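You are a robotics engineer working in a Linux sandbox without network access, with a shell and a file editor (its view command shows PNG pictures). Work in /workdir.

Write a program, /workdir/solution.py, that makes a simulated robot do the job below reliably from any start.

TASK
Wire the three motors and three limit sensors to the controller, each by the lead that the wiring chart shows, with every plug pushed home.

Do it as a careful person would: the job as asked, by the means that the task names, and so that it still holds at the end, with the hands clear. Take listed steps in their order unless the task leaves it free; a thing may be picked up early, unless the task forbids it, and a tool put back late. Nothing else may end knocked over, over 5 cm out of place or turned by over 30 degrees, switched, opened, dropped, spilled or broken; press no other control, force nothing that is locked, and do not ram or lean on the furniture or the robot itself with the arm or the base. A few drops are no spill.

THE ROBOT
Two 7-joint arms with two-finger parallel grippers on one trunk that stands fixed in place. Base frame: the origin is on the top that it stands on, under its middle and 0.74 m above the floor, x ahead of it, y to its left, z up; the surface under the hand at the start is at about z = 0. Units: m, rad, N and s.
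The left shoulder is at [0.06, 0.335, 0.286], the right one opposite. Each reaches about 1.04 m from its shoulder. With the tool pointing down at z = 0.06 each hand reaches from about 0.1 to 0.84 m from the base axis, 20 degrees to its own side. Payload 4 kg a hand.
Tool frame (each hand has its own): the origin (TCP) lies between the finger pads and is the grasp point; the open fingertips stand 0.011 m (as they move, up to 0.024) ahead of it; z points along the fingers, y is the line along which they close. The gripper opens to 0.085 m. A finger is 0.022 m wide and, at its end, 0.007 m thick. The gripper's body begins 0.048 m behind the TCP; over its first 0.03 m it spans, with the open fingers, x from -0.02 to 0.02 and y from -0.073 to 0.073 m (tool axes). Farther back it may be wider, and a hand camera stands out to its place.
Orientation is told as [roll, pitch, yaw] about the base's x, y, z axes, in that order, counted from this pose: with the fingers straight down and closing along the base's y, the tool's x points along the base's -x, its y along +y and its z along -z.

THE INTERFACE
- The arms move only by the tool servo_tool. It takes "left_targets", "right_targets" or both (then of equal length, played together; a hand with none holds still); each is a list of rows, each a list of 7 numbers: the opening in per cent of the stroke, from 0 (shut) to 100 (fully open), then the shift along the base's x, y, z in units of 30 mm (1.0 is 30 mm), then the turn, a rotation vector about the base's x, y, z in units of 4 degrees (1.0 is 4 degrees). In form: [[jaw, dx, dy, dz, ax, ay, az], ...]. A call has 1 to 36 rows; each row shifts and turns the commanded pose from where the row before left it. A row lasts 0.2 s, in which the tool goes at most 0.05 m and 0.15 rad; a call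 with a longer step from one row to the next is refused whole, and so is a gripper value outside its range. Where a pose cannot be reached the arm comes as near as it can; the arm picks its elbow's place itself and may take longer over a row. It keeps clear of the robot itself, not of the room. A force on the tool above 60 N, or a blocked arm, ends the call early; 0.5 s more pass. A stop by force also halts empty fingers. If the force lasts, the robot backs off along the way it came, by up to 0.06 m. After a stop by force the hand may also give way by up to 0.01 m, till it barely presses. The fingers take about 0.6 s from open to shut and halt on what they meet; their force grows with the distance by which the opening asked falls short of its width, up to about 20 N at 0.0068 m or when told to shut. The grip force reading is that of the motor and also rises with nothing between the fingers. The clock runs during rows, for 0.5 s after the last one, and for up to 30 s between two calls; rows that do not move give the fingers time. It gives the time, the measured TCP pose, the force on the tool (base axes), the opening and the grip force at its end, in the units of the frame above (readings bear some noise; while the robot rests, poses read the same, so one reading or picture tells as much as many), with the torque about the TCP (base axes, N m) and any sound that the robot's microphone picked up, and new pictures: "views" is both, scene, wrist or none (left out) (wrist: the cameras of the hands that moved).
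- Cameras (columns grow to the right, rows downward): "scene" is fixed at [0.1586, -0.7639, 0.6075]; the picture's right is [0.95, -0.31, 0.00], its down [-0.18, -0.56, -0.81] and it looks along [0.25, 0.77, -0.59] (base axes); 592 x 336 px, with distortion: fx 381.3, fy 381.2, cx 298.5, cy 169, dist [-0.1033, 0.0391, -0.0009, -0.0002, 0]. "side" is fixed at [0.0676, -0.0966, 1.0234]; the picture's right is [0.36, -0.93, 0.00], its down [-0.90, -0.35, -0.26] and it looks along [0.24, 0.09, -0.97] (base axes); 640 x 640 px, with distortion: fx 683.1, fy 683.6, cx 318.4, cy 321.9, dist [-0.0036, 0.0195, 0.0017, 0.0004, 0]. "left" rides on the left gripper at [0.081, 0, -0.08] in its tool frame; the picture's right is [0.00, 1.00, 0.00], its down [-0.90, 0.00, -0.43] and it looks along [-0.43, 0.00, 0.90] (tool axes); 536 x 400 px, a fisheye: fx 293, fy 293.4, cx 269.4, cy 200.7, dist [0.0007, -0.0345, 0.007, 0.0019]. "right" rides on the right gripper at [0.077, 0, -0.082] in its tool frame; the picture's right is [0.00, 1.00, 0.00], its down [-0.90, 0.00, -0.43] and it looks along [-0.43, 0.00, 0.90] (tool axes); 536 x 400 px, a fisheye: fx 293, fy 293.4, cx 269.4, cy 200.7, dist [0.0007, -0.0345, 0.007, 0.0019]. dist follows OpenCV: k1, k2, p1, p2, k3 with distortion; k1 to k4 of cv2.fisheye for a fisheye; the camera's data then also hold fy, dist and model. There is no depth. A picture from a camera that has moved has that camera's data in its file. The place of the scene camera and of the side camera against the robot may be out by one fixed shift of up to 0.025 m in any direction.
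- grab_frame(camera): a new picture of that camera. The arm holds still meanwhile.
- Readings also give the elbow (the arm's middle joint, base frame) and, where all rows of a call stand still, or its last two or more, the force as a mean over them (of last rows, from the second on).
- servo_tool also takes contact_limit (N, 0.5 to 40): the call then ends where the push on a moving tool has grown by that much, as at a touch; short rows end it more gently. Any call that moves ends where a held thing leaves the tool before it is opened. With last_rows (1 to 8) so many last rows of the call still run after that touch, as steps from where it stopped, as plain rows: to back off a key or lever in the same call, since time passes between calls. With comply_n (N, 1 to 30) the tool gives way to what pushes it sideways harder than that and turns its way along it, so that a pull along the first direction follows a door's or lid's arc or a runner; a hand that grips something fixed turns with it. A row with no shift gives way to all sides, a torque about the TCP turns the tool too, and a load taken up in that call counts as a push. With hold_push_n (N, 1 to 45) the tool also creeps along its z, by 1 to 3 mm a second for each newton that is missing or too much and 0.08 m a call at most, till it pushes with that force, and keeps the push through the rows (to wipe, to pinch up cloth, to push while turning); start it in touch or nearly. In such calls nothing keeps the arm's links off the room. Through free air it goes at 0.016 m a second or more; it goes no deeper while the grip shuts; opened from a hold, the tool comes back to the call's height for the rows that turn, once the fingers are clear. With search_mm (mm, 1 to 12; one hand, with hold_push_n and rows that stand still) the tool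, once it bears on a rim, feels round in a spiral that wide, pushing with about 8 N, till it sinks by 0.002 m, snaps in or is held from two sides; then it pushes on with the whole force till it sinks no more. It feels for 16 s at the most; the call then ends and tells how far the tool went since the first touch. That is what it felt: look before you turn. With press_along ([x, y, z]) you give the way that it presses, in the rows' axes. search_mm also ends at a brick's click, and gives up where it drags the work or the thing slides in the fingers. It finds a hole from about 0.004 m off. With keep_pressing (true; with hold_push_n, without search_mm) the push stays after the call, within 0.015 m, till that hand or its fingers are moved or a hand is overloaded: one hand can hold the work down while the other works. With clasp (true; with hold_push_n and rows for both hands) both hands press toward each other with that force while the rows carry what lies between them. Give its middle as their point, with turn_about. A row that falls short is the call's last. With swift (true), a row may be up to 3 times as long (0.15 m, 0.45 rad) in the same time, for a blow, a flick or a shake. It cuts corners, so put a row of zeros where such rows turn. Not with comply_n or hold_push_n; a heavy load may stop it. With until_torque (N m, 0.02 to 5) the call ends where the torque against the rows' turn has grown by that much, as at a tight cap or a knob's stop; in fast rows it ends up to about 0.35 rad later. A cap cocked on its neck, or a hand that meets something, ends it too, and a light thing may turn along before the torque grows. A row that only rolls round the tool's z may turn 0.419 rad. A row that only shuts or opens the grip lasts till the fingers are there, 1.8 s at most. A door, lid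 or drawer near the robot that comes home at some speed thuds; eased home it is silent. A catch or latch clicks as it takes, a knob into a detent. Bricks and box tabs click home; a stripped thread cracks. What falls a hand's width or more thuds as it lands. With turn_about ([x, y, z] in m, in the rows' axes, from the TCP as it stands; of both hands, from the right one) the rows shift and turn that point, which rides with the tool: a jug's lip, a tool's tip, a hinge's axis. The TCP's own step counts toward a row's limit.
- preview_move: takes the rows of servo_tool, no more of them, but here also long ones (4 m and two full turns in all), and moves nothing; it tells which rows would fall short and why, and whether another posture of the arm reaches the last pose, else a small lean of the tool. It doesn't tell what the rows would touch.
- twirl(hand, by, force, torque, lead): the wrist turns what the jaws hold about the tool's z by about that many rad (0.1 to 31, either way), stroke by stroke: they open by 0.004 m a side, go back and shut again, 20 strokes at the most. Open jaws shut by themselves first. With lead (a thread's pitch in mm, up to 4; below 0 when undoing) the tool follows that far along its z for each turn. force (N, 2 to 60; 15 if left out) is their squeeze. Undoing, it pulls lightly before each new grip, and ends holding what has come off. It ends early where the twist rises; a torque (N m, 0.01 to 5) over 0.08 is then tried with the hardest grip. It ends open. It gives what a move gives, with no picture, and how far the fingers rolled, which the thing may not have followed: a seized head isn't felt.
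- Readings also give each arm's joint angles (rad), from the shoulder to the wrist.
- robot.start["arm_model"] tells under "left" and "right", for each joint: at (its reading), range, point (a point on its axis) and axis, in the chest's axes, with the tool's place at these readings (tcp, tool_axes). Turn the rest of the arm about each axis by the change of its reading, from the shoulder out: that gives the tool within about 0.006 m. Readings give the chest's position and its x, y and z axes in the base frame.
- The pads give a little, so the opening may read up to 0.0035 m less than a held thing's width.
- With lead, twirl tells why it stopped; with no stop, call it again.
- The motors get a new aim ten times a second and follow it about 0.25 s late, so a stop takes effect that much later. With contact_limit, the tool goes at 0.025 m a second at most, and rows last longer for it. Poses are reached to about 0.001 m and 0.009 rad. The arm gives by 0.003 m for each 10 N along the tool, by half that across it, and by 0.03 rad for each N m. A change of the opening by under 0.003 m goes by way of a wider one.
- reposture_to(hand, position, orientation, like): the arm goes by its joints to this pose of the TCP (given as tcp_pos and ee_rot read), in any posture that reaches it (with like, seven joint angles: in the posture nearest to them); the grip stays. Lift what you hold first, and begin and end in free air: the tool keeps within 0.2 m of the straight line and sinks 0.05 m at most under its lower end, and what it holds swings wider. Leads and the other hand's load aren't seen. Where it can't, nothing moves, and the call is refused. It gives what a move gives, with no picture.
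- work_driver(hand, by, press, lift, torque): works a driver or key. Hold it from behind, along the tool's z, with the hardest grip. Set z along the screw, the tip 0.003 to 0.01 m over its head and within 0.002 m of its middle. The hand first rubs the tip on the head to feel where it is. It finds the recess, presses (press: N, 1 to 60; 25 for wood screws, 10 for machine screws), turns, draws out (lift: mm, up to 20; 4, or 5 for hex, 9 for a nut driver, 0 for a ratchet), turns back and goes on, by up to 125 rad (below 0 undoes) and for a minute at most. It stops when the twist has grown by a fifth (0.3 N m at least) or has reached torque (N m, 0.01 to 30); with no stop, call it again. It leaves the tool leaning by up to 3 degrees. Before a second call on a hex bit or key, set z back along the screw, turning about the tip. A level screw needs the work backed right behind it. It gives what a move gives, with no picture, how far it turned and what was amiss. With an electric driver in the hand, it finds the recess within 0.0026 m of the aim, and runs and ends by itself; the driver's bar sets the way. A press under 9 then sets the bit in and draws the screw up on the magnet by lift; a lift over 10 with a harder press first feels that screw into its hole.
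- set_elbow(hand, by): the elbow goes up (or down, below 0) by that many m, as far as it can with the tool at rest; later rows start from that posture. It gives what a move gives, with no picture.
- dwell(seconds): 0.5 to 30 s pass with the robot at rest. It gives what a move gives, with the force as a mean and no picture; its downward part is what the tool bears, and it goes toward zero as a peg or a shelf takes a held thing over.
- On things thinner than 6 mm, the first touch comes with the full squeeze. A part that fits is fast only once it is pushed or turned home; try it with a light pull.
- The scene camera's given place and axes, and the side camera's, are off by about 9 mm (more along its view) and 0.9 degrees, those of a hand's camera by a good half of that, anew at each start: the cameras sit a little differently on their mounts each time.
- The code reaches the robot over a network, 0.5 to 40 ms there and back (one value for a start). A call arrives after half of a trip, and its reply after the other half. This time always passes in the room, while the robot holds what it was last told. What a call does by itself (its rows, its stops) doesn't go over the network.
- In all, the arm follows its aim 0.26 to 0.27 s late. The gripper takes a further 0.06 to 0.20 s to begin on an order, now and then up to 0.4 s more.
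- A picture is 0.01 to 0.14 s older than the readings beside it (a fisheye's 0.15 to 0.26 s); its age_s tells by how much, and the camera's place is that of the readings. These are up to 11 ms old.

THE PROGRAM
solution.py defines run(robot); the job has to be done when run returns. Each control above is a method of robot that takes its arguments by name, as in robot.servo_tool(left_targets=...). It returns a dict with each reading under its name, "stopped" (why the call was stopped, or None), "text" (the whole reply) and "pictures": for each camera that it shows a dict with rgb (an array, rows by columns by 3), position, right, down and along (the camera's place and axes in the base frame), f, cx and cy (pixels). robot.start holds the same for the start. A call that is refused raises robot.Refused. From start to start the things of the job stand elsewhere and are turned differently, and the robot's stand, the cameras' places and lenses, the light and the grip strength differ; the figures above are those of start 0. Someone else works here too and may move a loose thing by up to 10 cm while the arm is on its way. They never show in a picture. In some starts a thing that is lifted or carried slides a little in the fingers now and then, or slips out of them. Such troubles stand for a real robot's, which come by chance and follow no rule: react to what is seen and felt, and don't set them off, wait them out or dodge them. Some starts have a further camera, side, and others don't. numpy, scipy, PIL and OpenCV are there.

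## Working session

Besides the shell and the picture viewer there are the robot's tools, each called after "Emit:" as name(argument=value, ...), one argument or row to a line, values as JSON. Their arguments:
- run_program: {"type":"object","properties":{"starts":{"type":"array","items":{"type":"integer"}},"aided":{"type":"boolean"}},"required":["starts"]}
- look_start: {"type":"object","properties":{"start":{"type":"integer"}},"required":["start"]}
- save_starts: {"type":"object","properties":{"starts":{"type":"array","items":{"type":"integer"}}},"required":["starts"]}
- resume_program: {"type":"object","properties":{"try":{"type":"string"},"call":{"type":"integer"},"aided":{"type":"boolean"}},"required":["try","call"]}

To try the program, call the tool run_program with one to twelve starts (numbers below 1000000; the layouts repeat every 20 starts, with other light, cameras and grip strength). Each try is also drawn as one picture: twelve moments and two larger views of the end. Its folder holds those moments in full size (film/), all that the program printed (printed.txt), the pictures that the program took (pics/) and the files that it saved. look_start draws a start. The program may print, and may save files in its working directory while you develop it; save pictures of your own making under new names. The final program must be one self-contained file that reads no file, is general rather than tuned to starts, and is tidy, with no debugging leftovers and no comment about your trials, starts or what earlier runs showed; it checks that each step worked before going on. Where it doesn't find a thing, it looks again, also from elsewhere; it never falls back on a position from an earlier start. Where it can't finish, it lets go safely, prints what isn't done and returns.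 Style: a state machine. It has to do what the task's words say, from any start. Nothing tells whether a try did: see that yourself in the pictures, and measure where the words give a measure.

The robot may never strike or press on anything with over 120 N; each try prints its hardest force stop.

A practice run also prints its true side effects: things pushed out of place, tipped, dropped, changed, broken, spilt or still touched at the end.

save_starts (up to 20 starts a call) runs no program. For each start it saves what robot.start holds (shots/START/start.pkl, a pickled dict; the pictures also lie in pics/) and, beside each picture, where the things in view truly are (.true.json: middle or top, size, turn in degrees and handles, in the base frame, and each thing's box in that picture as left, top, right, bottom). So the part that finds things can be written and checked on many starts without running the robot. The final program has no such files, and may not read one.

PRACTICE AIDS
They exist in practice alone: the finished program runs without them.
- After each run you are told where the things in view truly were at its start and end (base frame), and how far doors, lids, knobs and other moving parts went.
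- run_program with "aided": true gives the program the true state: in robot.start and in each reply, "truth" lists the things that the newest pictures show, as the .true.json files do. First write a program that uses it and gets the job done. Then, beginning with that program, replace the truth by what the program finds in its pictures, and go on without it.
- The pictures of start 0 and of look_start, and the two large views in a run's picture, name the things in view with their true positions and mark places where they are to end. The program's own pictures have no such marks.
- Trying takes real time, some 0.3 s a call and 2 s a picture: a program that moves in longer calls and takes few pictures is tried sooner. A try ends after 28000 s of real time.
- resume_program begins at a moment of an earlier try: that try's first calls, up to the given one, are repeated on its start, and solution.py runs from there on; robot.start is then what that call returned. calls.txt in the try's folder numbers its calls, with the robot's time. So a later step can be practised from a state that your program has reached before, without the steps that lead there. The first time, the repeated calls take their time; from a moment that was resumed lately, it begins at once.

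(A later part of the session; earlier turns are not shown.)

```bash
cd /workdir; cat src/50_arm.py src/60_hand.py
```

```text
# ---------------------------------------------------------------- the arms and the room

def hand_outline(opening):
    """Points on the fingers and their links, in the tool frame."""
    heights, known = [0.0, 0.016, 0.032, 0.039, 0.046, 0.054, 0.062, 0.072, 0.083, 0.094], [0, 0.032, 0.046, 0.072, 0.094]
    half_x = np.interp(heights, [0.03, 0.05, 0.07], [FINGER_WIDTH / 2, 0.014, 0.02])
    half_y = np.interp(heights, known, np.array([FINGER_THICKNESS, 0.015, 0.032, 0.057, 0.064])
                       + np.array([1, 1, 1, 0.15, 0.15]) * opening / 2)
    return np.array([[i * x, j * y, FINGERTIP - h] for x, y, h in zip(half_x, half_y, heights)
                     for i in (-1, 0, 1) for j in (-1, 0, 1)])


def zyz_angles(R):
    """Both sets of z-y-z angles of rotation matrices: (2, n, 3)."""
    first = np.stack([np.arctan2(R[:, 1, 2], R[:, 0, 2]), np.arccos(np.clip(R[:, 2, 2], -1, 1)),
                      np.arctan2(R[:, 2, 1], -R[:, 2, 0])], -1)
    return np.array([first, first * [1, -1, 1] + [np.pi, 0, np.pi]])


def steps(start, goals, shift=0.04, angle=0.13):
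    """Poses at short steps along straight lines through the goals."""
    poses = []
    for goal in goals:
        d, w = goal.p - start.p, rotvec(goal.R @ start.R.T)
        count = int(max(norm(d) / shift, norm(w) / angle)) + 1
        poses += [Pose(start.p + d * k / count, from_rotvec(w * k / count) @ start.R) for k in range(1, count + 1)]
        start = goal
    return poses


class Arm:
    """The kinematics of one arm, for many postures at once."""
    # Balls (x, y, z, radius in the tool frame) round the gripper's body, the wrist and the cameras.
    HAND_BALLS = np.array([[0, 0, -0.1, 0.045], [0, 0, -0.16, 0.052], [0, 0, -0.23, 0.06],
                           [0.08, 0, -0.09, 0.028], [0.055, 0, -0.16, 0.048]])
    UPPER_ARM, FOREARM = ((0.35, 0.05), (0.7, 0.058), (1.0, 0.072)), ((0.35, 0.055), (0.7, 0.055), (1.0, 0.065))

    def __init__(self, model, chest):
        self.at, self.limits = np.array(model["at"]), np.array(model["range"]).T
        self.points, self.axes = chest.apply(model["point"]), unit(np.array(model["axis"]) @ chest.R.T)
        self.crosses = np.array([np.cross(np.eye(3), axis) for axis in self.axes])
        self.tool = chest @ Pose(model["tcp"], np.array(model["tool_axes"]).T)
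        points, axes, tcp, self.upright_tool = self.chain(np.zeros(7))
        self.signs = np.sign(axes[np.arange(7), [2, 1] * 3 + [2]])
        self.shoulder = points[1]
        self.lengths = np.diff([points[1, 2], points[3, 2], points[5, 2], tcp[2]])

    def chain(self, q):
        """The joints' points and axes and the tool's place and axes."""
        R, shift, points, axes = np.broadcast_to(np.eye(3), q.shape[:-1] + (3, 3)), 0.0, [], []
        for i, cross in enumerate(self.crosses):
            points.append(R @ self.points[i] + shift)
            axes.append(R @ self.axes[i])
            angle = (q[..., i] - self.at[i])[..., None, None]
            R = R @ (np.eye(3) + np.sin(angle) * cross + (1 - np.cos(angle)) * (cross @ cross))
            shift = points[-1] - R @ self.points[i]
        return np.stack(points, -2), np.stack(axes, -2), R @ self.tool.p + shift, R @ self.tool.R

    def follow(self, q, poses):
        """The postures that the servo's least joint motion leads to: (poses, n, 7)."""
        track = []
        for pose in poses:
            points, axes, tcp, R = self.chain(q)
            jacobian = np.concatenate([np.cross(axes, tcp[:, None] - points), axes], -1)
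            error = np.concatenate([pose.p - tcp, rotvec(pose.R @ R.swapaxes(1, 2))], -1)[..., None]
            q = q + (jacobian @ np.linalg.solve(jacobian.swapaxes(1, 2) @ jacobian + 1e-5 * np.eye(6), error))[..., 0]
            track.append(q)
        return np.array(track)

    def reaches(self, pose):
        """Whether the wrist is neither too near to the shoulder nor too far from it."""
        upper, fore, hand = self.lengths
        span = norm(pose.p - hand * pose.R[:, 2] - self.shoulder)
        return np.sqrt(upper ** 2 + fore ** 2 + 2 * upper * fore * np.cos(self.limits[1, 3] - 0.06)) < span < upper + fore - 0.02

    def postures(self, pose):
        """Postures that reach a pose, with the elbow at many places above the arm."""
        if not self.reaches(pose):
            return np.zeros((0, 7))
        upper, fore, hand = self.lengths
        span = pose.p - hand * pose.R[:, 2] - self.shoulder
        along = (upper ** 2 - fore ** 2 + span @ span) / (2 * norm(span))
        side = unit(np.cross(span, EZ))
        swivel = np.arange(-85, 90, 10)[:, None] * DEG
        elbow = along * unit(span) + np.sqrt(upper ** 2 - along ** 2) * (
            np.cos(swivel) * np.cross(side, unit(span)) + np.sin(swivel) * side)
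        a, b = unit(elbow), unit(span - elbow)
        hinge = unit(np.cross(a, b))
        shoulders = zyz_angles(np.stack([np.cross(hinge, a), hinge, a], -1))
        wrists = zyz_angles(np.stack([np.cross(hinge, b), hinge, b], 1) @ pose.R @ self.upright_tool.T)
        bend = np.arccos(np.sum(a * b, -1))[:, None]
        q = np.concatenate([np.hstack([s, bend, w]) for s in shoulders for w in wrists]) * self.signs
        q = wrap(self.follow(wrap(q), [pose] * 3)[-1])
        return q[self.slack(q) > 0]

    def slack(self, q):
        """How far the joints are from their ends, less a margin."""
        return (np.minimum(q - self.limits[0], self.limits[1] - q) * [1, 1, 1, 3, 1, 1, 1]).min(-1) - 0.1

    def balls(self, q):
        """Centres and radii of balls round the arm, and the tool's place and axes."""
        points, _, tcp, R = self.chain(q)
        shoulder, elbow, wrist = (points[..., i, :] for i in (1, 3, 5))
        centres = ([shoulder + f * (elbow - shoulder) for f, _ in self.UPPER_ARM]
                   + [elbow + f * (wrist - elbow) for f, _ in self.FOREARM]
                   + [tcp + R @ ball[:3] for ball in self.HAND_BALLS])
        radii = [r for _, r in self.UPPER_ARM + self.FOREARM] + list(self.HAND_BALLS[:, 3])
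        return np.stack(centres, -2), np.array(radii), tcp, R


class Room:
    """The things that the hands and arms keep clear of, as boxes."""

    def __init__(self, face, middle, edge, columns):
        self.face, self.middle, self.edge, self.columns = face, middle, edge, columns       # the arms stand on these
        self.row = Pose([face, middle, SOCKET_HEIGHT], np.eye(3))
        right, left = middle + np.array(ROW_SPAN)
        far = 9.0
        self.boxes = np.array([
            [[face, right, -far], [face + DEVICE_DEPTH, left, DEVICE_HEIGHT]],
            [[face + 0.016, right, -far], [face + DEVICE_DEPTH, left, 0.105]],     # shafts and plungers
            [[face + 0.075, -far, -far], [far, left, 0.1]],                        # the chart's foot
            [[face + 0.12, -far, -far], [far, left, 0.3]],
            [[face + 0.25, -far, -far], [far, far, far]],                          # the walls
            [[-far, edge, -far], [far, far, far]],
            [[0.08, -far, -far], [far, right - 0.09, 0.04]],                       # other work on the table
            [[face + 0.03, -far, -far], [far, right - 0.07, 0.3]],
            [[-0.06, -0.04, -far], [0.06, 0.04, 1.1]],                             # the robot's mast
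        ])
        self.filled = set()     # the sockets with a plug in them

    def distance(self, points):
        plugs = [[[self.face - 0.045, self.middle + s.offset - 0.009, -1], [self.face, self.middle + s.offset + 0.009, 0.041]]
                 for s in self.filled]
        boxes = np.concatenate([self.boxes, np.reshape(plugs, (-1, 2, 3))])
        beyond = np.maximum(boxes[:, 0] - points[..., None, :], points[..., None, :] - boxes[:, 1])
        return (norm(np.maximum(beyond, 0)) + np.minimum(beyond.max(-1), 0)).min(-1)

    def hand_gap(self, tcp, R, opening):
        """The room left round the fingers and their links."""
        return self.distance(tcp[..., None, :] + hand_outline(opening) @ R.swapaxes(-1, -2)).min(-1)
# ---------------------------------------------------------------- moving a hand

class Hitch(Exception):
    """A step did not go as planned."""


def raised(pose):
    """The pose, or one above it that is clear of the leads and the devices."""
    return pose.shifted(max(0.17 - pose.p[2], 0) * EZ)


class Hand:
    """One arm with its gripper and camera. Both hands share the newest readings."""

    def __init__(self, robot, name, readings):
        self.robot, self.name, self.readings = robot, name, readings
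        chest = Pose(readings["chest position"], np.array(readings["chest axes"]).T)
        self.arm = Arm(robot.start["arm_model"][name], chest)
        self.opening = min(self.width, STROKE)
        self.mount = Pose(np.zeros(3), np.eye(3))     # corrects the camera's stated pose
        self.row = None                               # the sockets' pose, as this camera has it
        self.parked = self.q                          # its posture while the other hand works
        self.other = self.room = None
        self.random = np.random.default_rng(0)

    @property
    def pose(self):
        roll, pitch, yaw = self.readings[self.name + "_ee_rot"]
        return Pose(self.readings[self.name + "_tcp_pos"], attitude(yaw, pitch, roll) @ TOOL_DOWN)

    @property
    def q(self):
        return np.array(self.readings[self.name + "_joint angles"])

    @property
    def width(self):
        return self.readings[self.name + "_gripper_width"]

    def view(self):
        """The picture that came with the last move."""
        picture = self.readings["pictures"][self.name]
        return View(picture, View.stated_pose(picture) @ self.mount)

    def glide(self, *goals, opening=None, rest=0, step=0.04, **options):
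        """Goes in straight lines through the goals and rests for some rows. Tells why it was stopped."""
        if opening is not None:
            self.opening = opening
        jaw, poses = 100 * self.opening / STROKE, [self.pose] + steps(self.pose, goals, step)
        rows = [[jaw, *(b.p - a.p) / 0.03, *rotvec(b.R @ a.R.T) / (4 * DEG)] for a, b in zip(poses, poses[1:])]
        rows = np.array(rows + [[jaw, 0, 0, 0, 0, 0, 0]] * rest, float).tolist()
        for first in range(0, len(rows), 36):
            self.readings.update(self.robot.servo_tool(**{self.name + "_targets": rows[first:first + 36]}, **options))
            if self.readings["stopped"] or not self.is_at(poses[:first + 37][-1]):
                break
        return self.readings["stopped"]

    def is_at(self, pose):
        return norm(self.pose.p - pose.p) < 0.012 and norm(rotvec(self.pose.R @ pose.R.T)) < 0.06

    def arrives(self, *goals, **options):
        """A glide through free air. It falls short where the robot would meet itself."""
        stopped = self.glide(*goals, **options)
        if stopped:
            raise Hitch(f"the {self.name} hand was {stopped.split(';')[0]}")
        return not goals or self.is_at(goals[-1])

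    def move(self, *goals, **options):
        if not self.arrives(*goals, **options):
            raise Hitch(f"the {self.name} hand fell short")

    def settle(self, goal, tolerance):
        for _ in range(3):
            if norm(goal.p - self.pose.p) < tolerance:
                break
            self.move(Pose(self.pose.p + 0.85 * (goal.p - self.pose.p), goal.R), rest=1)

    def look(self, *goals):
        self.arrives(*goals, rest=4, views="wrist")
        return self.view()

    def gaps(self, q, opening):
        """The room left round the arm and round the fingers, in these postures."""
        centres, radii, tcp, R = self.arm.balls(q)
        others, other_radii, other_tcp, _ = self.other.arm.balls(self.other.parked)
        columns = [self.other.arm.shoulder * [1, 1, f] for f in (0.3, 0.65, 1.0)]
        others, other_radii = np.vstack([others, other_tcp, *columns]), np.r_[other_radii, 0.08, 0.06, 0.06, 0.07]
        to_other = norm(np.concatenate([centres, tcp[..., None, :]], -2)[..., None, :] - others) - other_radii
        to_other = (to_other.min(-1) - np.r_[radii, 0.07]).min(-1) - 0.02
        to_column = (norm(centres[..., 6:, :2] - self.arm.shoulder[:2]) - radii[6:] - 0.06
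                     + np.maximum(centres[..., 6:, 2] - self.arm.shoulder[2], 0)).min(-1)
        to_room = (np.minimum(self.room.distance(centres), centres[..., 2] - 0.02) - radii).min(-1)
        return np.minimum.reduce([to_other, to_column, to_room]), self.room.hand_gap(tcp, R, opening)

    def strain(self, q, poses, opening):
        """A cost for serving the poses from each of the postures q; infinite where it cannot be done."""
        track = np.concatenate([q[None], self.arm.follow(q, steps(poses[0], poses))])
        slack = self.arm.slack(track).min(0)
        fit = (slack > 0) & (abs(np.diff(track, axis=0)).max((0, 2)) < 0.4)
        cost = np.full(len(q), np.inf)
        if fit.any():
            gap = self.gaps(track[:, fit], opening)[0].min(0)
            cost[fit] = np.where(gap > 0, 0.6 / (slack[fit] + 0.1) + 0.1 / (abs(gap) + 0.02), np.inf)
        return cost

    def ways(self, poses, opening):
        """Postures at the first pose from which the servo gets through all the poses: (cost, posture), best first."""
        if not all(self.arm.reaches(pose) for pose in poses):
            return []
        q = self.arm.postures(poses[0])
        if len(q) == 0:
            return []
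        cost = self.strain(q, poses, opening) + abs(q - self.q).max(-1) / JOINT_SPEED
        return [(cost[i], q[i]) for i in np.argsort(cost) if np.isfinite(cost[i])]

    def passable(self, track):
        """Which of these tracks of postures (steps, n, 7) keep clear, as far as their ends do."""
        tcp = self.arm.chain(track)[2]
        clear = tcp[..., 2].min(0) > np.minimum(tcp[0, :, 2], tcp[-1, :, 2]).clip(max=0.12) - 0.012
        for gap in self.gaps(track, STROKE / 2):
            ends = np.minimum(np.minimum(gap[0], gap[-1]), 0.02)
            clear &= (gap.min(0) > ends - 0.004)
        return clear & (self.arm.slack(track[1:]).min(0) > -0.05)

    def swings(self, start, goal):
        """Which of these straight ways in joint space the robot may take."""
        shares = np.linspace(0, 1, 13)[:, None, None]
        track = start + shares * (goal - start)
        tcp = self.arm.chain(track)[2]
        clear = ((norm(tcp - tcp[0] - shares * (tcp[-1] - tcp[0])).max(0) < 0.16)
                 & (tcp[..., 2].min(0) > np.minimum(tcp[0, :, 2], tcp[-1, :, 2]) - 0.035))
        if clear.any():
            clear[clear] = self.passable(track[:, clear])
        return clear

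    def route(self, goal):
        """Postures by which the arm gets to a posture; None where no way is found."""
        start = self.q[None]
        if self.swings(start, goal[None])[0]:
            return [goal]
        for spread in (0.15, 0.3, 0.6):
            via = start + self.random.uniform(0.1, 0.9, (500, 1)) * (goal - start) + spread * self.random.normal(size=(500, 7))
            via = via[self.arm.slack(via) > 0]
            via = via[(np.minimum(*self.gaps(via, STROKE)) > 0.02) & (self.arm.chain(via)[2][:, 2] > 0.12)]
            via = via[np.argsort(abs(via - start).max(-1) + abs(via - goal).max(-1))[:150]]
            early, late = self.swings(start, via), self.swings(via, goal[None])
            if (early & late).any():
                return [via[early & late][0], goal]
            pairs = np.reshape(list(product(via[early][:12], via[late][:12])), (-1, 2, 7))
            pairs = pairs[self.swings(pairs[:, 0], pairs[:, 1])]
            if len(pairs):
                return [*pairs[0], goal]
        return None

    def travel(self, poses, opening):
        """Goes to the first pose, in a posture from which the servo gets through the others. Tells whether it could."""
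        ways = self.ways(poses, opening)
        for goals in ([poses[0]], [raised(self.pose), raised(poses[0]), poses[0]]) if ways else ():
            track = np.concatenate([self.q[None, None], self.arm.follow(self.q[None], steps(self.pose, goals))])
            if (abs(np.diff(track, axis=0)).max() < 0.4 and self.passable(track)[0]
                    and self.strain(track[-1], poses, opening)[0] < ways[0][0]):
                if self.arrives(*goals, opening=opening):
                    return True
                break
        for _, goal in ways[:5]:
            route = self.route(goal)
            if route and self.opening > STROKE / 2 > opening:
                self.glide(opening=opening, rest=1)
            if route and all(map(self.reposture, route)):
                self.move(poses[0], opening=opening)
                return True
        return False

    def go_to(self, poses, opening):
        """Travels to the first of the poses; where that is cramped, by way of the free air before the robot."""
        if self.travel(poses, opening):
            return True
        for x, share in ((0.42, 0.3), (0.35, -0.2), (0.45, -0.6)):
            stage = Pose([x, share * self.arm.shoulder[1], 0.3], poses[0].R)
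            if self.travel([stage, raised(poses[0]), *poses], opening):
                self.move(raised(poses[0]), poses[0])
                return True
        return False

    def reposture(self, q):
        """Goes to a posture by the joints. Tells whether the robot took the order."""
        _, _, tcp, R = self.arm.chain(q)
        angles = Rotation.from_matrix(R @ TOOL_DOWN).as_euler("xyz")
        try:
            self.readings.update(self.robot.reposture_to(hand=self.name, position=tcp.tolist(),
                                                         orientation=angles.tolist(), like=q.tolist()))
        except self.robot.Refused:
            return False
        if self.readings["stopped"]:
            raise Hitch(f"the {self.name} arm was stopped ({self.readings['stopped']})")
        return True

    def park(self):
        """Goes up and out of the other hand's way."""
        side = min(0.9 * self.arm.shoulder[1], self.room.edge - 0.2)
        places = [(0.3, 0.58, 25), (0.42, 0.55, 12), (0.42, 0.46, 12)]
        if side < 0.8 * self.arm.shoulder[1] and side > 0:      # too near to the wall to lean back
            del places[0]
        if not any(self.go_to([hand_pose([x, side, z], yaw * DEG, tilt * DEG)], self.opening)
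                   for (x, z, tilt), yaw in product(places, (0, 40, -40))):
            raise Hitch(f"the {self.name} arm finds no way to its rest")
        self.parked = self.q
```

```bash
cd /workdir; cat src/70_plan.py src/75_bench.py
```

```text
# ---------------------------------------------------------------- grasps

Grasp = namedtuple("Grasp", "cost pose opening")
FAR_HOVER, NEAR_HOVER = 0.075, 0.025     # back along the tool from a grasp
CARRY_HEIGHT = 0.06


def backed(pose, distance):
    return pose.shifted(-distance * pose.R[:, 2])


def lowest_point(pose, opening):
    return pose.apply(hand_outline(opening))[:, 2].min()


def laid(plug):
    """The plug's pose with its sides upright, and flat on the table unless it is clearly propped up."""
    p, pitch = plug.pose.p, -np.arcsin(plug.pose.R[2, 0])
    if p[2] < plug.kind.height / 2 + 0.003 and abs(pitch) < 4 * DEG:
        p, pitch = [p[0], p[1], plug.kind.height / 2], 0.0
    return Pose(p, attitude(plug.pose.yaw, pitch))


class Surroundings:
    """What lies on and beside a plug, on a level grid in the plug's own axes."""

    def __init__(self, sight, plug):
        self.kind, pose = plug.kind, laid(plug)
        local = grid([-0.05, -0.05, 0], 0.002 * EX, 0.002 * EY, 51, 51)
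        self.x, self.y, self.side = local[..., 0], abs(local[..., 1]), np.sign(local[..., 1])
        ground = Pose([*pose.p[:2], 0.004], turn(2, pose.yaw)).apply(local)
        foreign = sight.clutter(ground, [colour for colour in COLOURS if colour != plug.colour])
        foreign = cv2.morphologyEx(foreign, cv2.MORPH_OPEN, np.ones((2, 1)))
        self.cables = np.where(self.y > plug.kind.width / 2 + 0.008, sight.clutter(ground), foreign)
        loose = pose.p[2] < SOCKET_HEIGHT - 0.006       # a plug in a socket is above all cables
        self.cables *= loose
        self.plugs = cv2.morphologyEx(self.cables, cv2.MORPH_OPEN, cv2.getStructuringElement(cv2.MORPH_ELLIPSE, (7, 7)))
        on_top = (abs(self.x) < BODY_LENGTH / 2 - 0.002) & (self.y < plug.kind.width / 2 - 0.002)
        top = pose.apply(local + plug.kind.height / 2 * EZ)
        tinted = np.max([sight.level(colour, top) for colour in TINTS if colour != plug.colour], axis=0) > 0.3
        self.cover = loose & on_top & (sight.level(plug.colour, top) < 0.3) & (tinted | (sight.level("white", top) > 0.9))

    def under_fingers(self, along, opening):
        """The shares of the fingers' way that are taken by cables (right, left), by other plugs, and by things on the plug."""
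        band = abs(self.x - along) < FINGER_WIDTH / 2 + 0.002
        beside = band & (self.y > self.kind.width / 2) & (self.y < opening / 2 + FINGER_THICKNESS + 0.002)
        cables = np.array([self.cables[beside & (self.side == side)].mean() for side in (-1, 1)])
        return cables, self.plugs[beside].mean(), self.cover[band & (self.y < 0.005)].mean()


def grasps(plug, sight, room):
    """Ways to set the fingers round a plug, best first. Near the devices the hand has to lean away."""
    pose, kind, surroundings, found = laid(plug), plug.kind, Surroundings(sight, plug), []
    for along, spare in product((-0.002, -0.008, 0.003), (0.012, 0.007)):
        opening = kind.width + spare
        cables, plugs, cover = surroundings.under_fingers(along, opening)
        hindrance = 2 * cables.sum() + 40 * plugs + 60 * cover + 150 * abs(along + 0.002) + (spare < 0.01)
        corners = hand_outline(opening)
        floor = np.where(np.where(corners[:, 1] < 0, *cables) > 0.04, 0.0065, 0.0015).clip(pose.p[2] - kind.height / 2)
        for tilt, roll in product((5, 11, 22, 32, -15, -28), (0, -8, 8, -15, 15)):
            hand = pose @ Pose(along * EX, turn(0, roll * DEG) @ turn(1, -tilt * DEG) @ TOOL_DOWN)
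            hand = backed(hand, np.max(floor - hand.apply(corners)[:, 2]) / -hand.R[2, 2])
            bite = kind.height / 2 - pose.inverse().apply(hand.apply(FINGERTIP * EZ))[2]
            gap = room.hand_gap(hand.p, hand.R, opening)
            cost = (hindrance + 0.12 * abs(roll) + 0.04 * abs(tilt - 11) + 500 * max(0.009 - bite, 0)
                    + 500 * max(0.004 - gap, 0))
            if gap > 0.0015 and bite > 0.0035 and cost < 10:
                found.append(Grasp(cost, hand, opening))
    return sorted(found, key=lambda grasp: grasp.cost)


def swing(start, goal, pivot):
    """The turn that takes a plug from one pose to another without curling its cable, which comes from a pivot."""
    before, after = heading(start.p[:2] - pivot), heading(goal.p[:2] - pivot)
    return wrap(goal.yaw - after) + wrap(after - before) - wrap(start.yaw - before)


def carry_path(start, goal, pivot, face):
    """The poses of a plug on its way to above a goal: up, slackening its cable, and clear of the devices."""
    clear = np.array([face - 0.075, np.inf, np.inf])
    lifted = np.minimum(np.r_[start.p[:2] + 0.02 * unit(pivot - start.p[:2]), CARRY_HEIGHT], clear)
    above = np.r_[goal.p[:2], CARRY_HEIGHT]
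    arrival = np.minimum(above, clear)
    halfway = Pose((lifted + arrival) / 2, turn(2, swing(start, goal, pivot) / 2) @ start.R)
    return [start.shifted(0.025 * EZ), Pose(lifted, start.R), halfway, Pose(arrival, goal.R), Pose(above, goal.R)]
# ---------------------------------------------------------------- choosing the next move

# A move takes a plug to a goal: a socket's seat, or a place on the table. Its cable comes from the pivot.
Move = namedtuple("Move", "cost plug goal socket pivot")
# A stroke rakes a cable aside with the shut fingers, from behind a spot on it along that pose's y.
Stroke = namedtuple("Stroke", "cost colour spot length")
Plan = namedtuple("Plan", "cost hand move grasp poses")


class Bench:
    """What is known of the leads, and which move comes next.

    A wired lead hangs in a loop in front of its sockets. A loose lead caught under such a loop
    would tear it out when it is wired in turn, so the loop's ground is cleared first.
    """
    MOST_SHIFTS, MOST_FAILURES = 7, 10          # for one lead
    TETHER = 0.31                               # from where a plugged lead meets the table to its free plug

    def __init__(self, room, chart):
        self.room, self.chart = room, chart
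        self.kinds = {colour: self.sockets(colour)[0].kind for colour in chart}
        self.leads, self.sight, self.grasps, self.stuck = {}, None, {}, []      # from the last survey
        self.target = None                                                      # the colour in work
        self.shifts, self.failures, self.troubles = Counter(), Counter(), []
        self.places = grid([room.face - 0.33, room.middle - 0.34], 0.015 * EX[:2], 0.02 * EY[:2], 17, 38).reshape(-1, 2)

    def sockets(self, colour):
        return [socket for socket in SOCKETS if self.chart[socket.line] == colour]

    def open_sockets(self, colour):
        return [socket for socket in self.sockets(colour) if socket not in self.room.filled]

    def seats(self, colour):
        return [seat(self.room.row, socket) for socket in self.sockets(colour) if socket in self.room.filled]

    def wanted(self):
        return [colour for colour in self.chart if self.open_sockets(colour) and self.failures[colour] < self.MOST_FAILURES]

    def update(self, table):
        self.leads = table.leads(self.kinds, {colour: self.seats(colour) for colour in self.chart})
        self.sight = table.overview
        plugs = [plug for lead in self.leads.values() for plug in lead.plugs if plug]
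        self.grasps = {plug: grasps(plug, self.sight, self.room) for plug in plugs
                       if self.count_at(self.troubles, plug.colour, plug.pose.p[:2]) < 1.5}
        self.stuck = [plug for plug in plugs if not self.grasps.get(plug)]

    def missing(self):
        """The leads to be wired of which no loose plug is seen."""
        return [colour for colour in self.wanted() if colour not in self.leads or not any(self.leads[colour].plugs)]

    def may_snag(self, colour):
        return colour in self.leads and any(self.seats(other) for other in self.leads[colour].covers)

    def note_trouble(self, plug):
        self.failures[plug.colour] += 1
        self.troubles.append(plug)

    def note_impasse(self):
        """Gives all plugs a new chance, which counts against their leads."""
        self.failures.update(3 * self.wanted())
        self.shifts, self.troubles = Counter(), []

    @staticmethod
    def count_at(plugs, colour, places):
        return sum(ramp(norm(places - plug.pose.p[:2]), 0.04, 0.015) for plug in plugs if plug.colour == colour)

    # ---- costs, for many places at once

    def intrusion(self, colour, points):
        """How far points lie within the ground that a lead will cover once it is wired."""
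        ys = [self.room.middle + socket.offset for socket in self.sockets(colour)]
        radius = np.ptp(ys) / 2
        centre = self.room.face - BODY_LENGTH - BOOT_LENGTH - (CABLE_LENGTH - np.pi * radius) / 2
        return radius + 0.008 - np.hypot((centre - points[..., 0]).clip(0), points[..., 1] - np.mean(ys))

    def awkwardness(self, colour, places):
        """The cost of a plug lying at each of the places, to be taken later."""
        room, (x, y) = self.room, places.T
        others = [lead for lead in self.leads.values() if lead.colour != colour]
        cables = np.vstack([np.zeros((0, 2))] + [lead.line for lead in others])
        plugs = [plug.pose.p[:2] for lead in others for plug in lead.plugs if plug]
        beyond = np.max([room.middle - 0.34 - y, y - room.edge + 0.08, max(room.face - 0.32, 0.14) - x], axis=0)
        return (200 * beyond.clip(0) + 10 * ramp(room.face - x, 0.06, 0.02)
                + 2 * ramp(nearest(places, cables), 0.03, 0.012) + 3 * ramp(nearest(places, plugs), 0.05, 0.025)
                + 3 * ramp(nearest(places, room.columns), 0.22, 0.12)
                + 4 * self.count_at(self.troubles + self.stuck, colour, places))

    def entanglement(self, colours, lines):
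        """The cost of each of the lines (points, n, 2) meeting the leads of these colours."""
        return sum((7 if self.open_sockets(colour) else 12) * ramp(nearest(lines, self.leads[colour].line).min(0), 0.03, 0.012)
                   for colour in colours)

    def crossings(self, colours, start, goals):
        """The cost of the ways from a start to each goal passing the leads of these colours."""
        return self.entanglement(colours, start + np.linspace(0, 1, 24)[:, None, None] * (goals - start))

    def disorder(self, lead, lines):
        """The cost of a lead lying along each of the lines (points, n, 2)."""
        anchored = bool(self.seats(lead.colour))
        cost = sum(self.awkwardness(lead.colour, ends) for ends in (lines[0], lines[-1])[anchored:])
        for other in [other for other in self.leads.values() if other is not lead]:
            wired, plugs = not self.open_sockets(other.colour), [plug.pose.p[:2] for plug in other.plugs if plug]
            is_target, is_cover = other.colour == self.target, other.colour in lead.covers
            matters = (lead.colour == self.target or wired) if is_cover else is_target
            cost += (1 if matters else 0.02 if wired else 0.12) * self.entanglement([other.colour], lines)
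            cost += (6 if is_target else 2) * ramp(nearest(lines, plugs).min(0), 0.035, 0.02)
            if not anchored:
                depth = (self.intrusion(other.colour, lines) + 0.035).clip(0)
                weight = 1 if is_target or (wired and is_cover) else 0.05 if wired else 0.15
                cost += weight * (50 * depth.max(0) + 150 * depth.mean(0))
        return cost

    def outcome(self, lead, index, goals):
        """By how much the disorder grows when one point of a lead's line is taken to each of the goals."""
        cost, lines, shares = 3 * norm(goals - lead.line[index]), [], np.linspace(0, 1, 18)[:, None, None]
        for part, fixed in ((lead.line[index::-1], bool(self.seats(lead.colour))), (lead.line[index:], False)):
            if len(part) > 3:
                part = resampled(part, len(shares))
                start, end, length = part[0], part[-1], arc_lengths(part)[-1]
                span, chord = norm(end - goals), norm(end - start)
                trailing = goals + unit(end - goals) * (span if fixed else span.clip(max=length))[:, None]
                bow = (part[:, None] - start - shares * (end - start)) * ramp(span - chord, 0.15, 0)[:, None]
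                lines.append(goals + shares * (trailing - goals) + bow)
                cost += 25 * (chord - 0.1 * fixed - span).clip(0) + 2 * norm(trailing - end)
                cost += np.where(fixed & (span > self.TETHER), np.inf, 0)
            else:
                lines.append(goals[None])
        return (cost + self.disorder(lead, np.vstack([lines[0][::-1], lines[1]]))
                - self.disorder(lead, resampled(lead.line, 24)[:, None]))

    # ---- the moves that a lead offers

    def wirings(self, lead):
        row, sockets = self.room.row, self.open_sockets(lead.colour)
        for (end, plug), socket in product(enumerate(lead.plugs), sockets):
            if not self.grasps.get(plug):
                continue
            goal, pivot = seat(row, socket), lead.line[end - 1]
            foot = goal.p[:2] - [0.085, 0]
            cost = float(np.sum(self.crossings(lead.covers, plug.pose.p[:2], foot[None])))
            if len(sockets) == 1:
                pivot = np.array([self.room.face, self.seats(lead.colour)[0].p[1]])
            else:
                tail = foot + unit(pivot - foot) * min(norm(pivot - foot), self.TETHER)
                second = seat(row, sockets[sockets[0] is socket])
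                later = swing(Pose([*tail, 0], turn(2, heading(tail - foot))), second, np.array([self.room.face, foot[1]]))
                cost += (20 * (self.TETHER - norm(tail - foot)) + self.awkwardness(lead.colour, tail[None])[0]
                         + 6 * max(abs(later) - 140 * DEG, 0) + np.sum(self.crossings(lead.covers, foot, tail[None])))
                if not self.grasps.get(lead.plugs[end - 1]):
                    cost += 12 * ramp(norm(tail - pivot), 0.12, 0.06)
            yield Move(cost + 6 * max(abs(swing(plug.pose, goal, pivot)) - 140 * DEG, 0), plug, goal, socket, pivot)

    def resting_yaw(self, lead, plug, pivot, place):
        """The way a plug has to point at a place so that its cable's slack lies in one bow and does not twist it."""
        bow = wrap(plug.pose.yaw - heading(plug.pose.p[:2] - pivot))
        for seated in self.seats(lead.colour):      # it had best curve toward its other socket
            bow += 0.5 * np.sign(seated.p[1] - self.room.middle - self.open_sockets(lead.colour)[0].offset)
        slack = 1 - norm(place - pivot) / min(0.95 * arc_lengths(lead.line)[-1], 0.4)
        return heading(place - pivot) + np.sign(bow) * np.sqrt(4.5 * np.clip(slack, 0, 0.55))

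    def shiftings(self, lead):
        places = self.places
        for end, plug in enumerate(lead.plugs):
            if not self.grasps.get(plug):
                continue
            start, pivot = plug.pose.p[:2], lead.line[end - 1]
            costs = (self.outcome(lead, -end, places) + self.crossings(lead.covers, start, places)
                     + 2 * abs(wrap(heading(places - pivot) - heading(start - pivot))) ** 2)
            costs[norm(places - start) < 0.04] = np.inf
            for _ in range(6):
                best = costs.argmin()
                goal = Pose([*places[best], lead.kind.height / 2], turn(2, self.resting_yaw(lead, plug, pivot, places[best])))
                if np.isfinite(costs[best]):
                    yield Move(costs[best] + len(lead.covers), plug, goal, None, pivot)
                costs[norm(places - places[best]) < 0.035] = np.inf

    def strokes(self, lead):
        arcs, others = arc_lengths(lead.line), [colour for colour in self.leads if colour != lead.colour]
        for arc, side, length in product(np.arange(0.05, arcs[-1] - 0.045, 0.03), (-1, 1), (0.06, 0.1)):
            behind, index, ahead = np.searchsorted(arcs, arc + np.array([-0.02, 0, 0.02]))
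            spot = Pose([*lead.line[index], 0], turn(2, heading(side * (lead.line[ahead] - lead.line[behind]))))
            start, goal = spot.apply([-0.012 * EY, length * EY])[:, :2]
            cost = self.outcome(lead, index, goal[None]) + 0.5 * self.crossings(others, start, goal[None])
            if self.seats(lead.colour):             # a plugged lead may also swing round as a whole
                root, end = lead.line[[0, -1]]
                swung = root + turn(2, heading(goal - root) - heading(start - root))[:2, :2] @ (end - root)
                cost += 0.5 * np.diff(self.awkwardness(lead.colour, np.array([end, swung]))).clip(0)
            if np.isfinite(cost[0]) and goal[0] < self.room.face - 0.04:
                yield Stroke(cost[0] + 4, lead.colour, spot, length)

    def refuges(self, move, held):
        """Poses near by in which a held plug can be laid down, best first."""
        found, costs = [], (self.awkwardness(move.plug.colour, self.places) + 20 * norm(self.places - held.p[:2])
                            + 40 * (norm(self.places - move.pivot) - norm(held.p[:2] - move.pivot)).clip(0))
        for _ in range(16):
            best = costs.argmin()
            found += [(costs[best] + 1.5 * abs(yaw), Pose([*self.places[best], move.plug.kind.height / 2], turn(2, held.yaw + yaw)))
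                      for yaw in np.array([0, 35, -35, 70, -70]) * DEG]
            costs[norm(self.places - self.places[best]) < 0.03] = np.inf
        return [pose for _, pose in sorted(found, key=lambda refuge: refuge[0])]

    # ---- what the hands can do of them

    def route(self, move, grasp):
        """The hand's poses from above a plug till it is at its goal; None where the hand would not fit in."""
        hold = laid(move.plug).inverse() @ grasp.pose
        hold = Pose(np.zeros(3), turn(0, -np.arctan2(hold.R[2, 1], hold.R[1, 1]))) @ hold
        last = move.goal @ hold
        if self.room.hand_gap(last.p, last.R, grasp.opening) < 0.003:
            return None
        path = carry_path(grasp.pose @ hold.inverse(), move.goal.shifted(-0.02 * EX * bool(move.socket)), move.pivot, self.room.face)
        return [backed(grasp.pose, FAR_HOVER), grasp.pose] + [pose @ hold for pose in path if not is_seated(move)] + [last]

    def plan_move(self, move, options, hands):
        """The cheapest of the grasps with which one of the hands can make a move; or None."""
        best = None
        for extra, hand in zip((0.0, 1.5), hands):
            tried = Counter()
            for grasp in options:
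                cost, lean = move.cost + 0.5 * (grasp.cost + extra), tuple(grasp.pose.R[:, 2].round(1))
                if len(tried) == 12 or (best and cost > best.cost):
                    break
                poses = not tried[lean] and self.route(move, grasp)
                if poses and all(hand.arm.reaches(pose) for pose in poses):
                    tried[lean] += 1
                    if hand.ways(poses, grasp.opening):
                        best = Plan(cost, hand, move, grasp, poses)
                        break
        return best

    def plan_push(self, socket, gap, hands):
        """Takes hold of a plug that stands out from its socket by a gap."""
        goal = seat(self.room.row, socket)
        plug = Plug(self.chart[socket.line], socket.kind, goal.shifted(-gap * EX))
        return self.plan_move(Move(0, plug, goal, socket, goal.p[:2] - [0.3, 0]), grasps(plug, self.sight, self.room), hands)

    def plan_stroke(self, stroke, hands):
        """Sets the fingers down behind the cable as far as the devices allow, leaning no more than they call for."""
        for reach, lean, yaw in product((0.012, 0.008, 0.004, 0.0), (0, 15, 30, 38), (0, 180)):
            down = Pose(np.zeros(3), turn(0, -lean * DEG) @ turn(2, yaw * DEG) @ TOOL_DOWN)
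            edge = down.apply(FINGERTIP * EZ) + FINGER_THICKNESS * turn(0, -lean * DEG) @ EY
            down = stroke.spot @ down.shifted(-edge - reach * EY)
            if self.room.hand_gap(down.p, down.R, 0) > 0.002:
                end = down.shifted((stroke.length + reach) * stroke.spot.R[:, 1])
                poses = [backed(down, 0.05), down, end, end.shifted(0.05 * EZ)]
                for hand in hands:
                    if self.room.hand_gap(end.p, end.R, 0) > 0.005 and hand.ways(poses, 0):
                        return Plan(stroke.cost + 200 * (0.012 - reach), hand, stroke, None, poses)
        return None

    def within_reach(self, pose, hands):
        """Whether a plug that lies so could be taken for wiring."""
        return any(hand.ways([hand_pose([*pose.p[:2], 0.028], pose.yaw, tilt * DEG)], 0.02)
                   for tilt, hand in product((11, 30), hands))

    def best_plan(self, moves, hands):
        best = None
        for move in sorted(moves, key=lambda move: move.cost)[:60]:
            if best and move.cost > best.cost - 0.5:
                break
            if isinstance(move, Stroke):
                plan = self.plan_stroke(move, hands)
            else:
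                plan = (move.socket or self.within_reach(move.goal, hands)) and self.plan_move(move, self.grasps[move.plug], hands)
            if plan and (best is None or plan.cost < best.cost):
                best = plan
        return best

    def clearing(self, leads, hands, limit):
        """The best way to move one of these leads, at a cost below the limit."""
        return self.best_plan([move for lead in leads if self.shifts[lead.colour] < self.MOST_SHIFTS
                               for move in (*self.shiftings(lead), *self.strokes(lead)) if move.cost < limit], hands)

    def intruders(self, lead):
        return [other for other in self.leads.values() if other is not lead and self.open_sockets(other.colour)
                and self.intrusion(lead.colour, other.line).max() > 0]

    def next_plan(self, hands):
        """Works on the lead that is readiest: clears its ground, frees its plugs, and wires it."""
        def unreadiness(lead):
            return (3 * len(self.intruders(lead)) + 2 * len(lead.covers) + 2 * self.failures[lead.colour]
                    + 0.5 * min([16] + [move.cost for move in self.wirings(lead)])
                    - 20 * len(self.seats(lead.colour)) - 3 * (lead.colour == self.target))
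        for lead in sorted((self.leads[colour] for colour in self.wanted() if colour in self.leads), key=unreadiness):
            self.target = lead.colour
            plan = self.clearing(self.intruders(lead), hands, -1)
            dbg("target", lead.colour, round(unreadiness(lead), 1), [other.colour for other in self.intruders(lead)], plan and round(plan.cost, 1))  #DEV
            if plan is None:
                plan = self.best_plan(self.wirings(lead), hands)
                if plan is None or plan.cost > 6.5:
                    self.stuck += [plug for plug in lead.plugs if plug and not plan]
                    covers = [self.leads[colour] for colour in lead.covers if self.open_sockets(colour)]
                    plan = self.clearing([lead, *covers], hands, -1 if plan else 20) or plan
            if plan:
                return plan
        return None


def is_seated(move):
    """Whether the move's plug already sits in its socket."""
    return move.socket is not None and norm(move.plug.pose.p - move.goal.p) < 0.015
```

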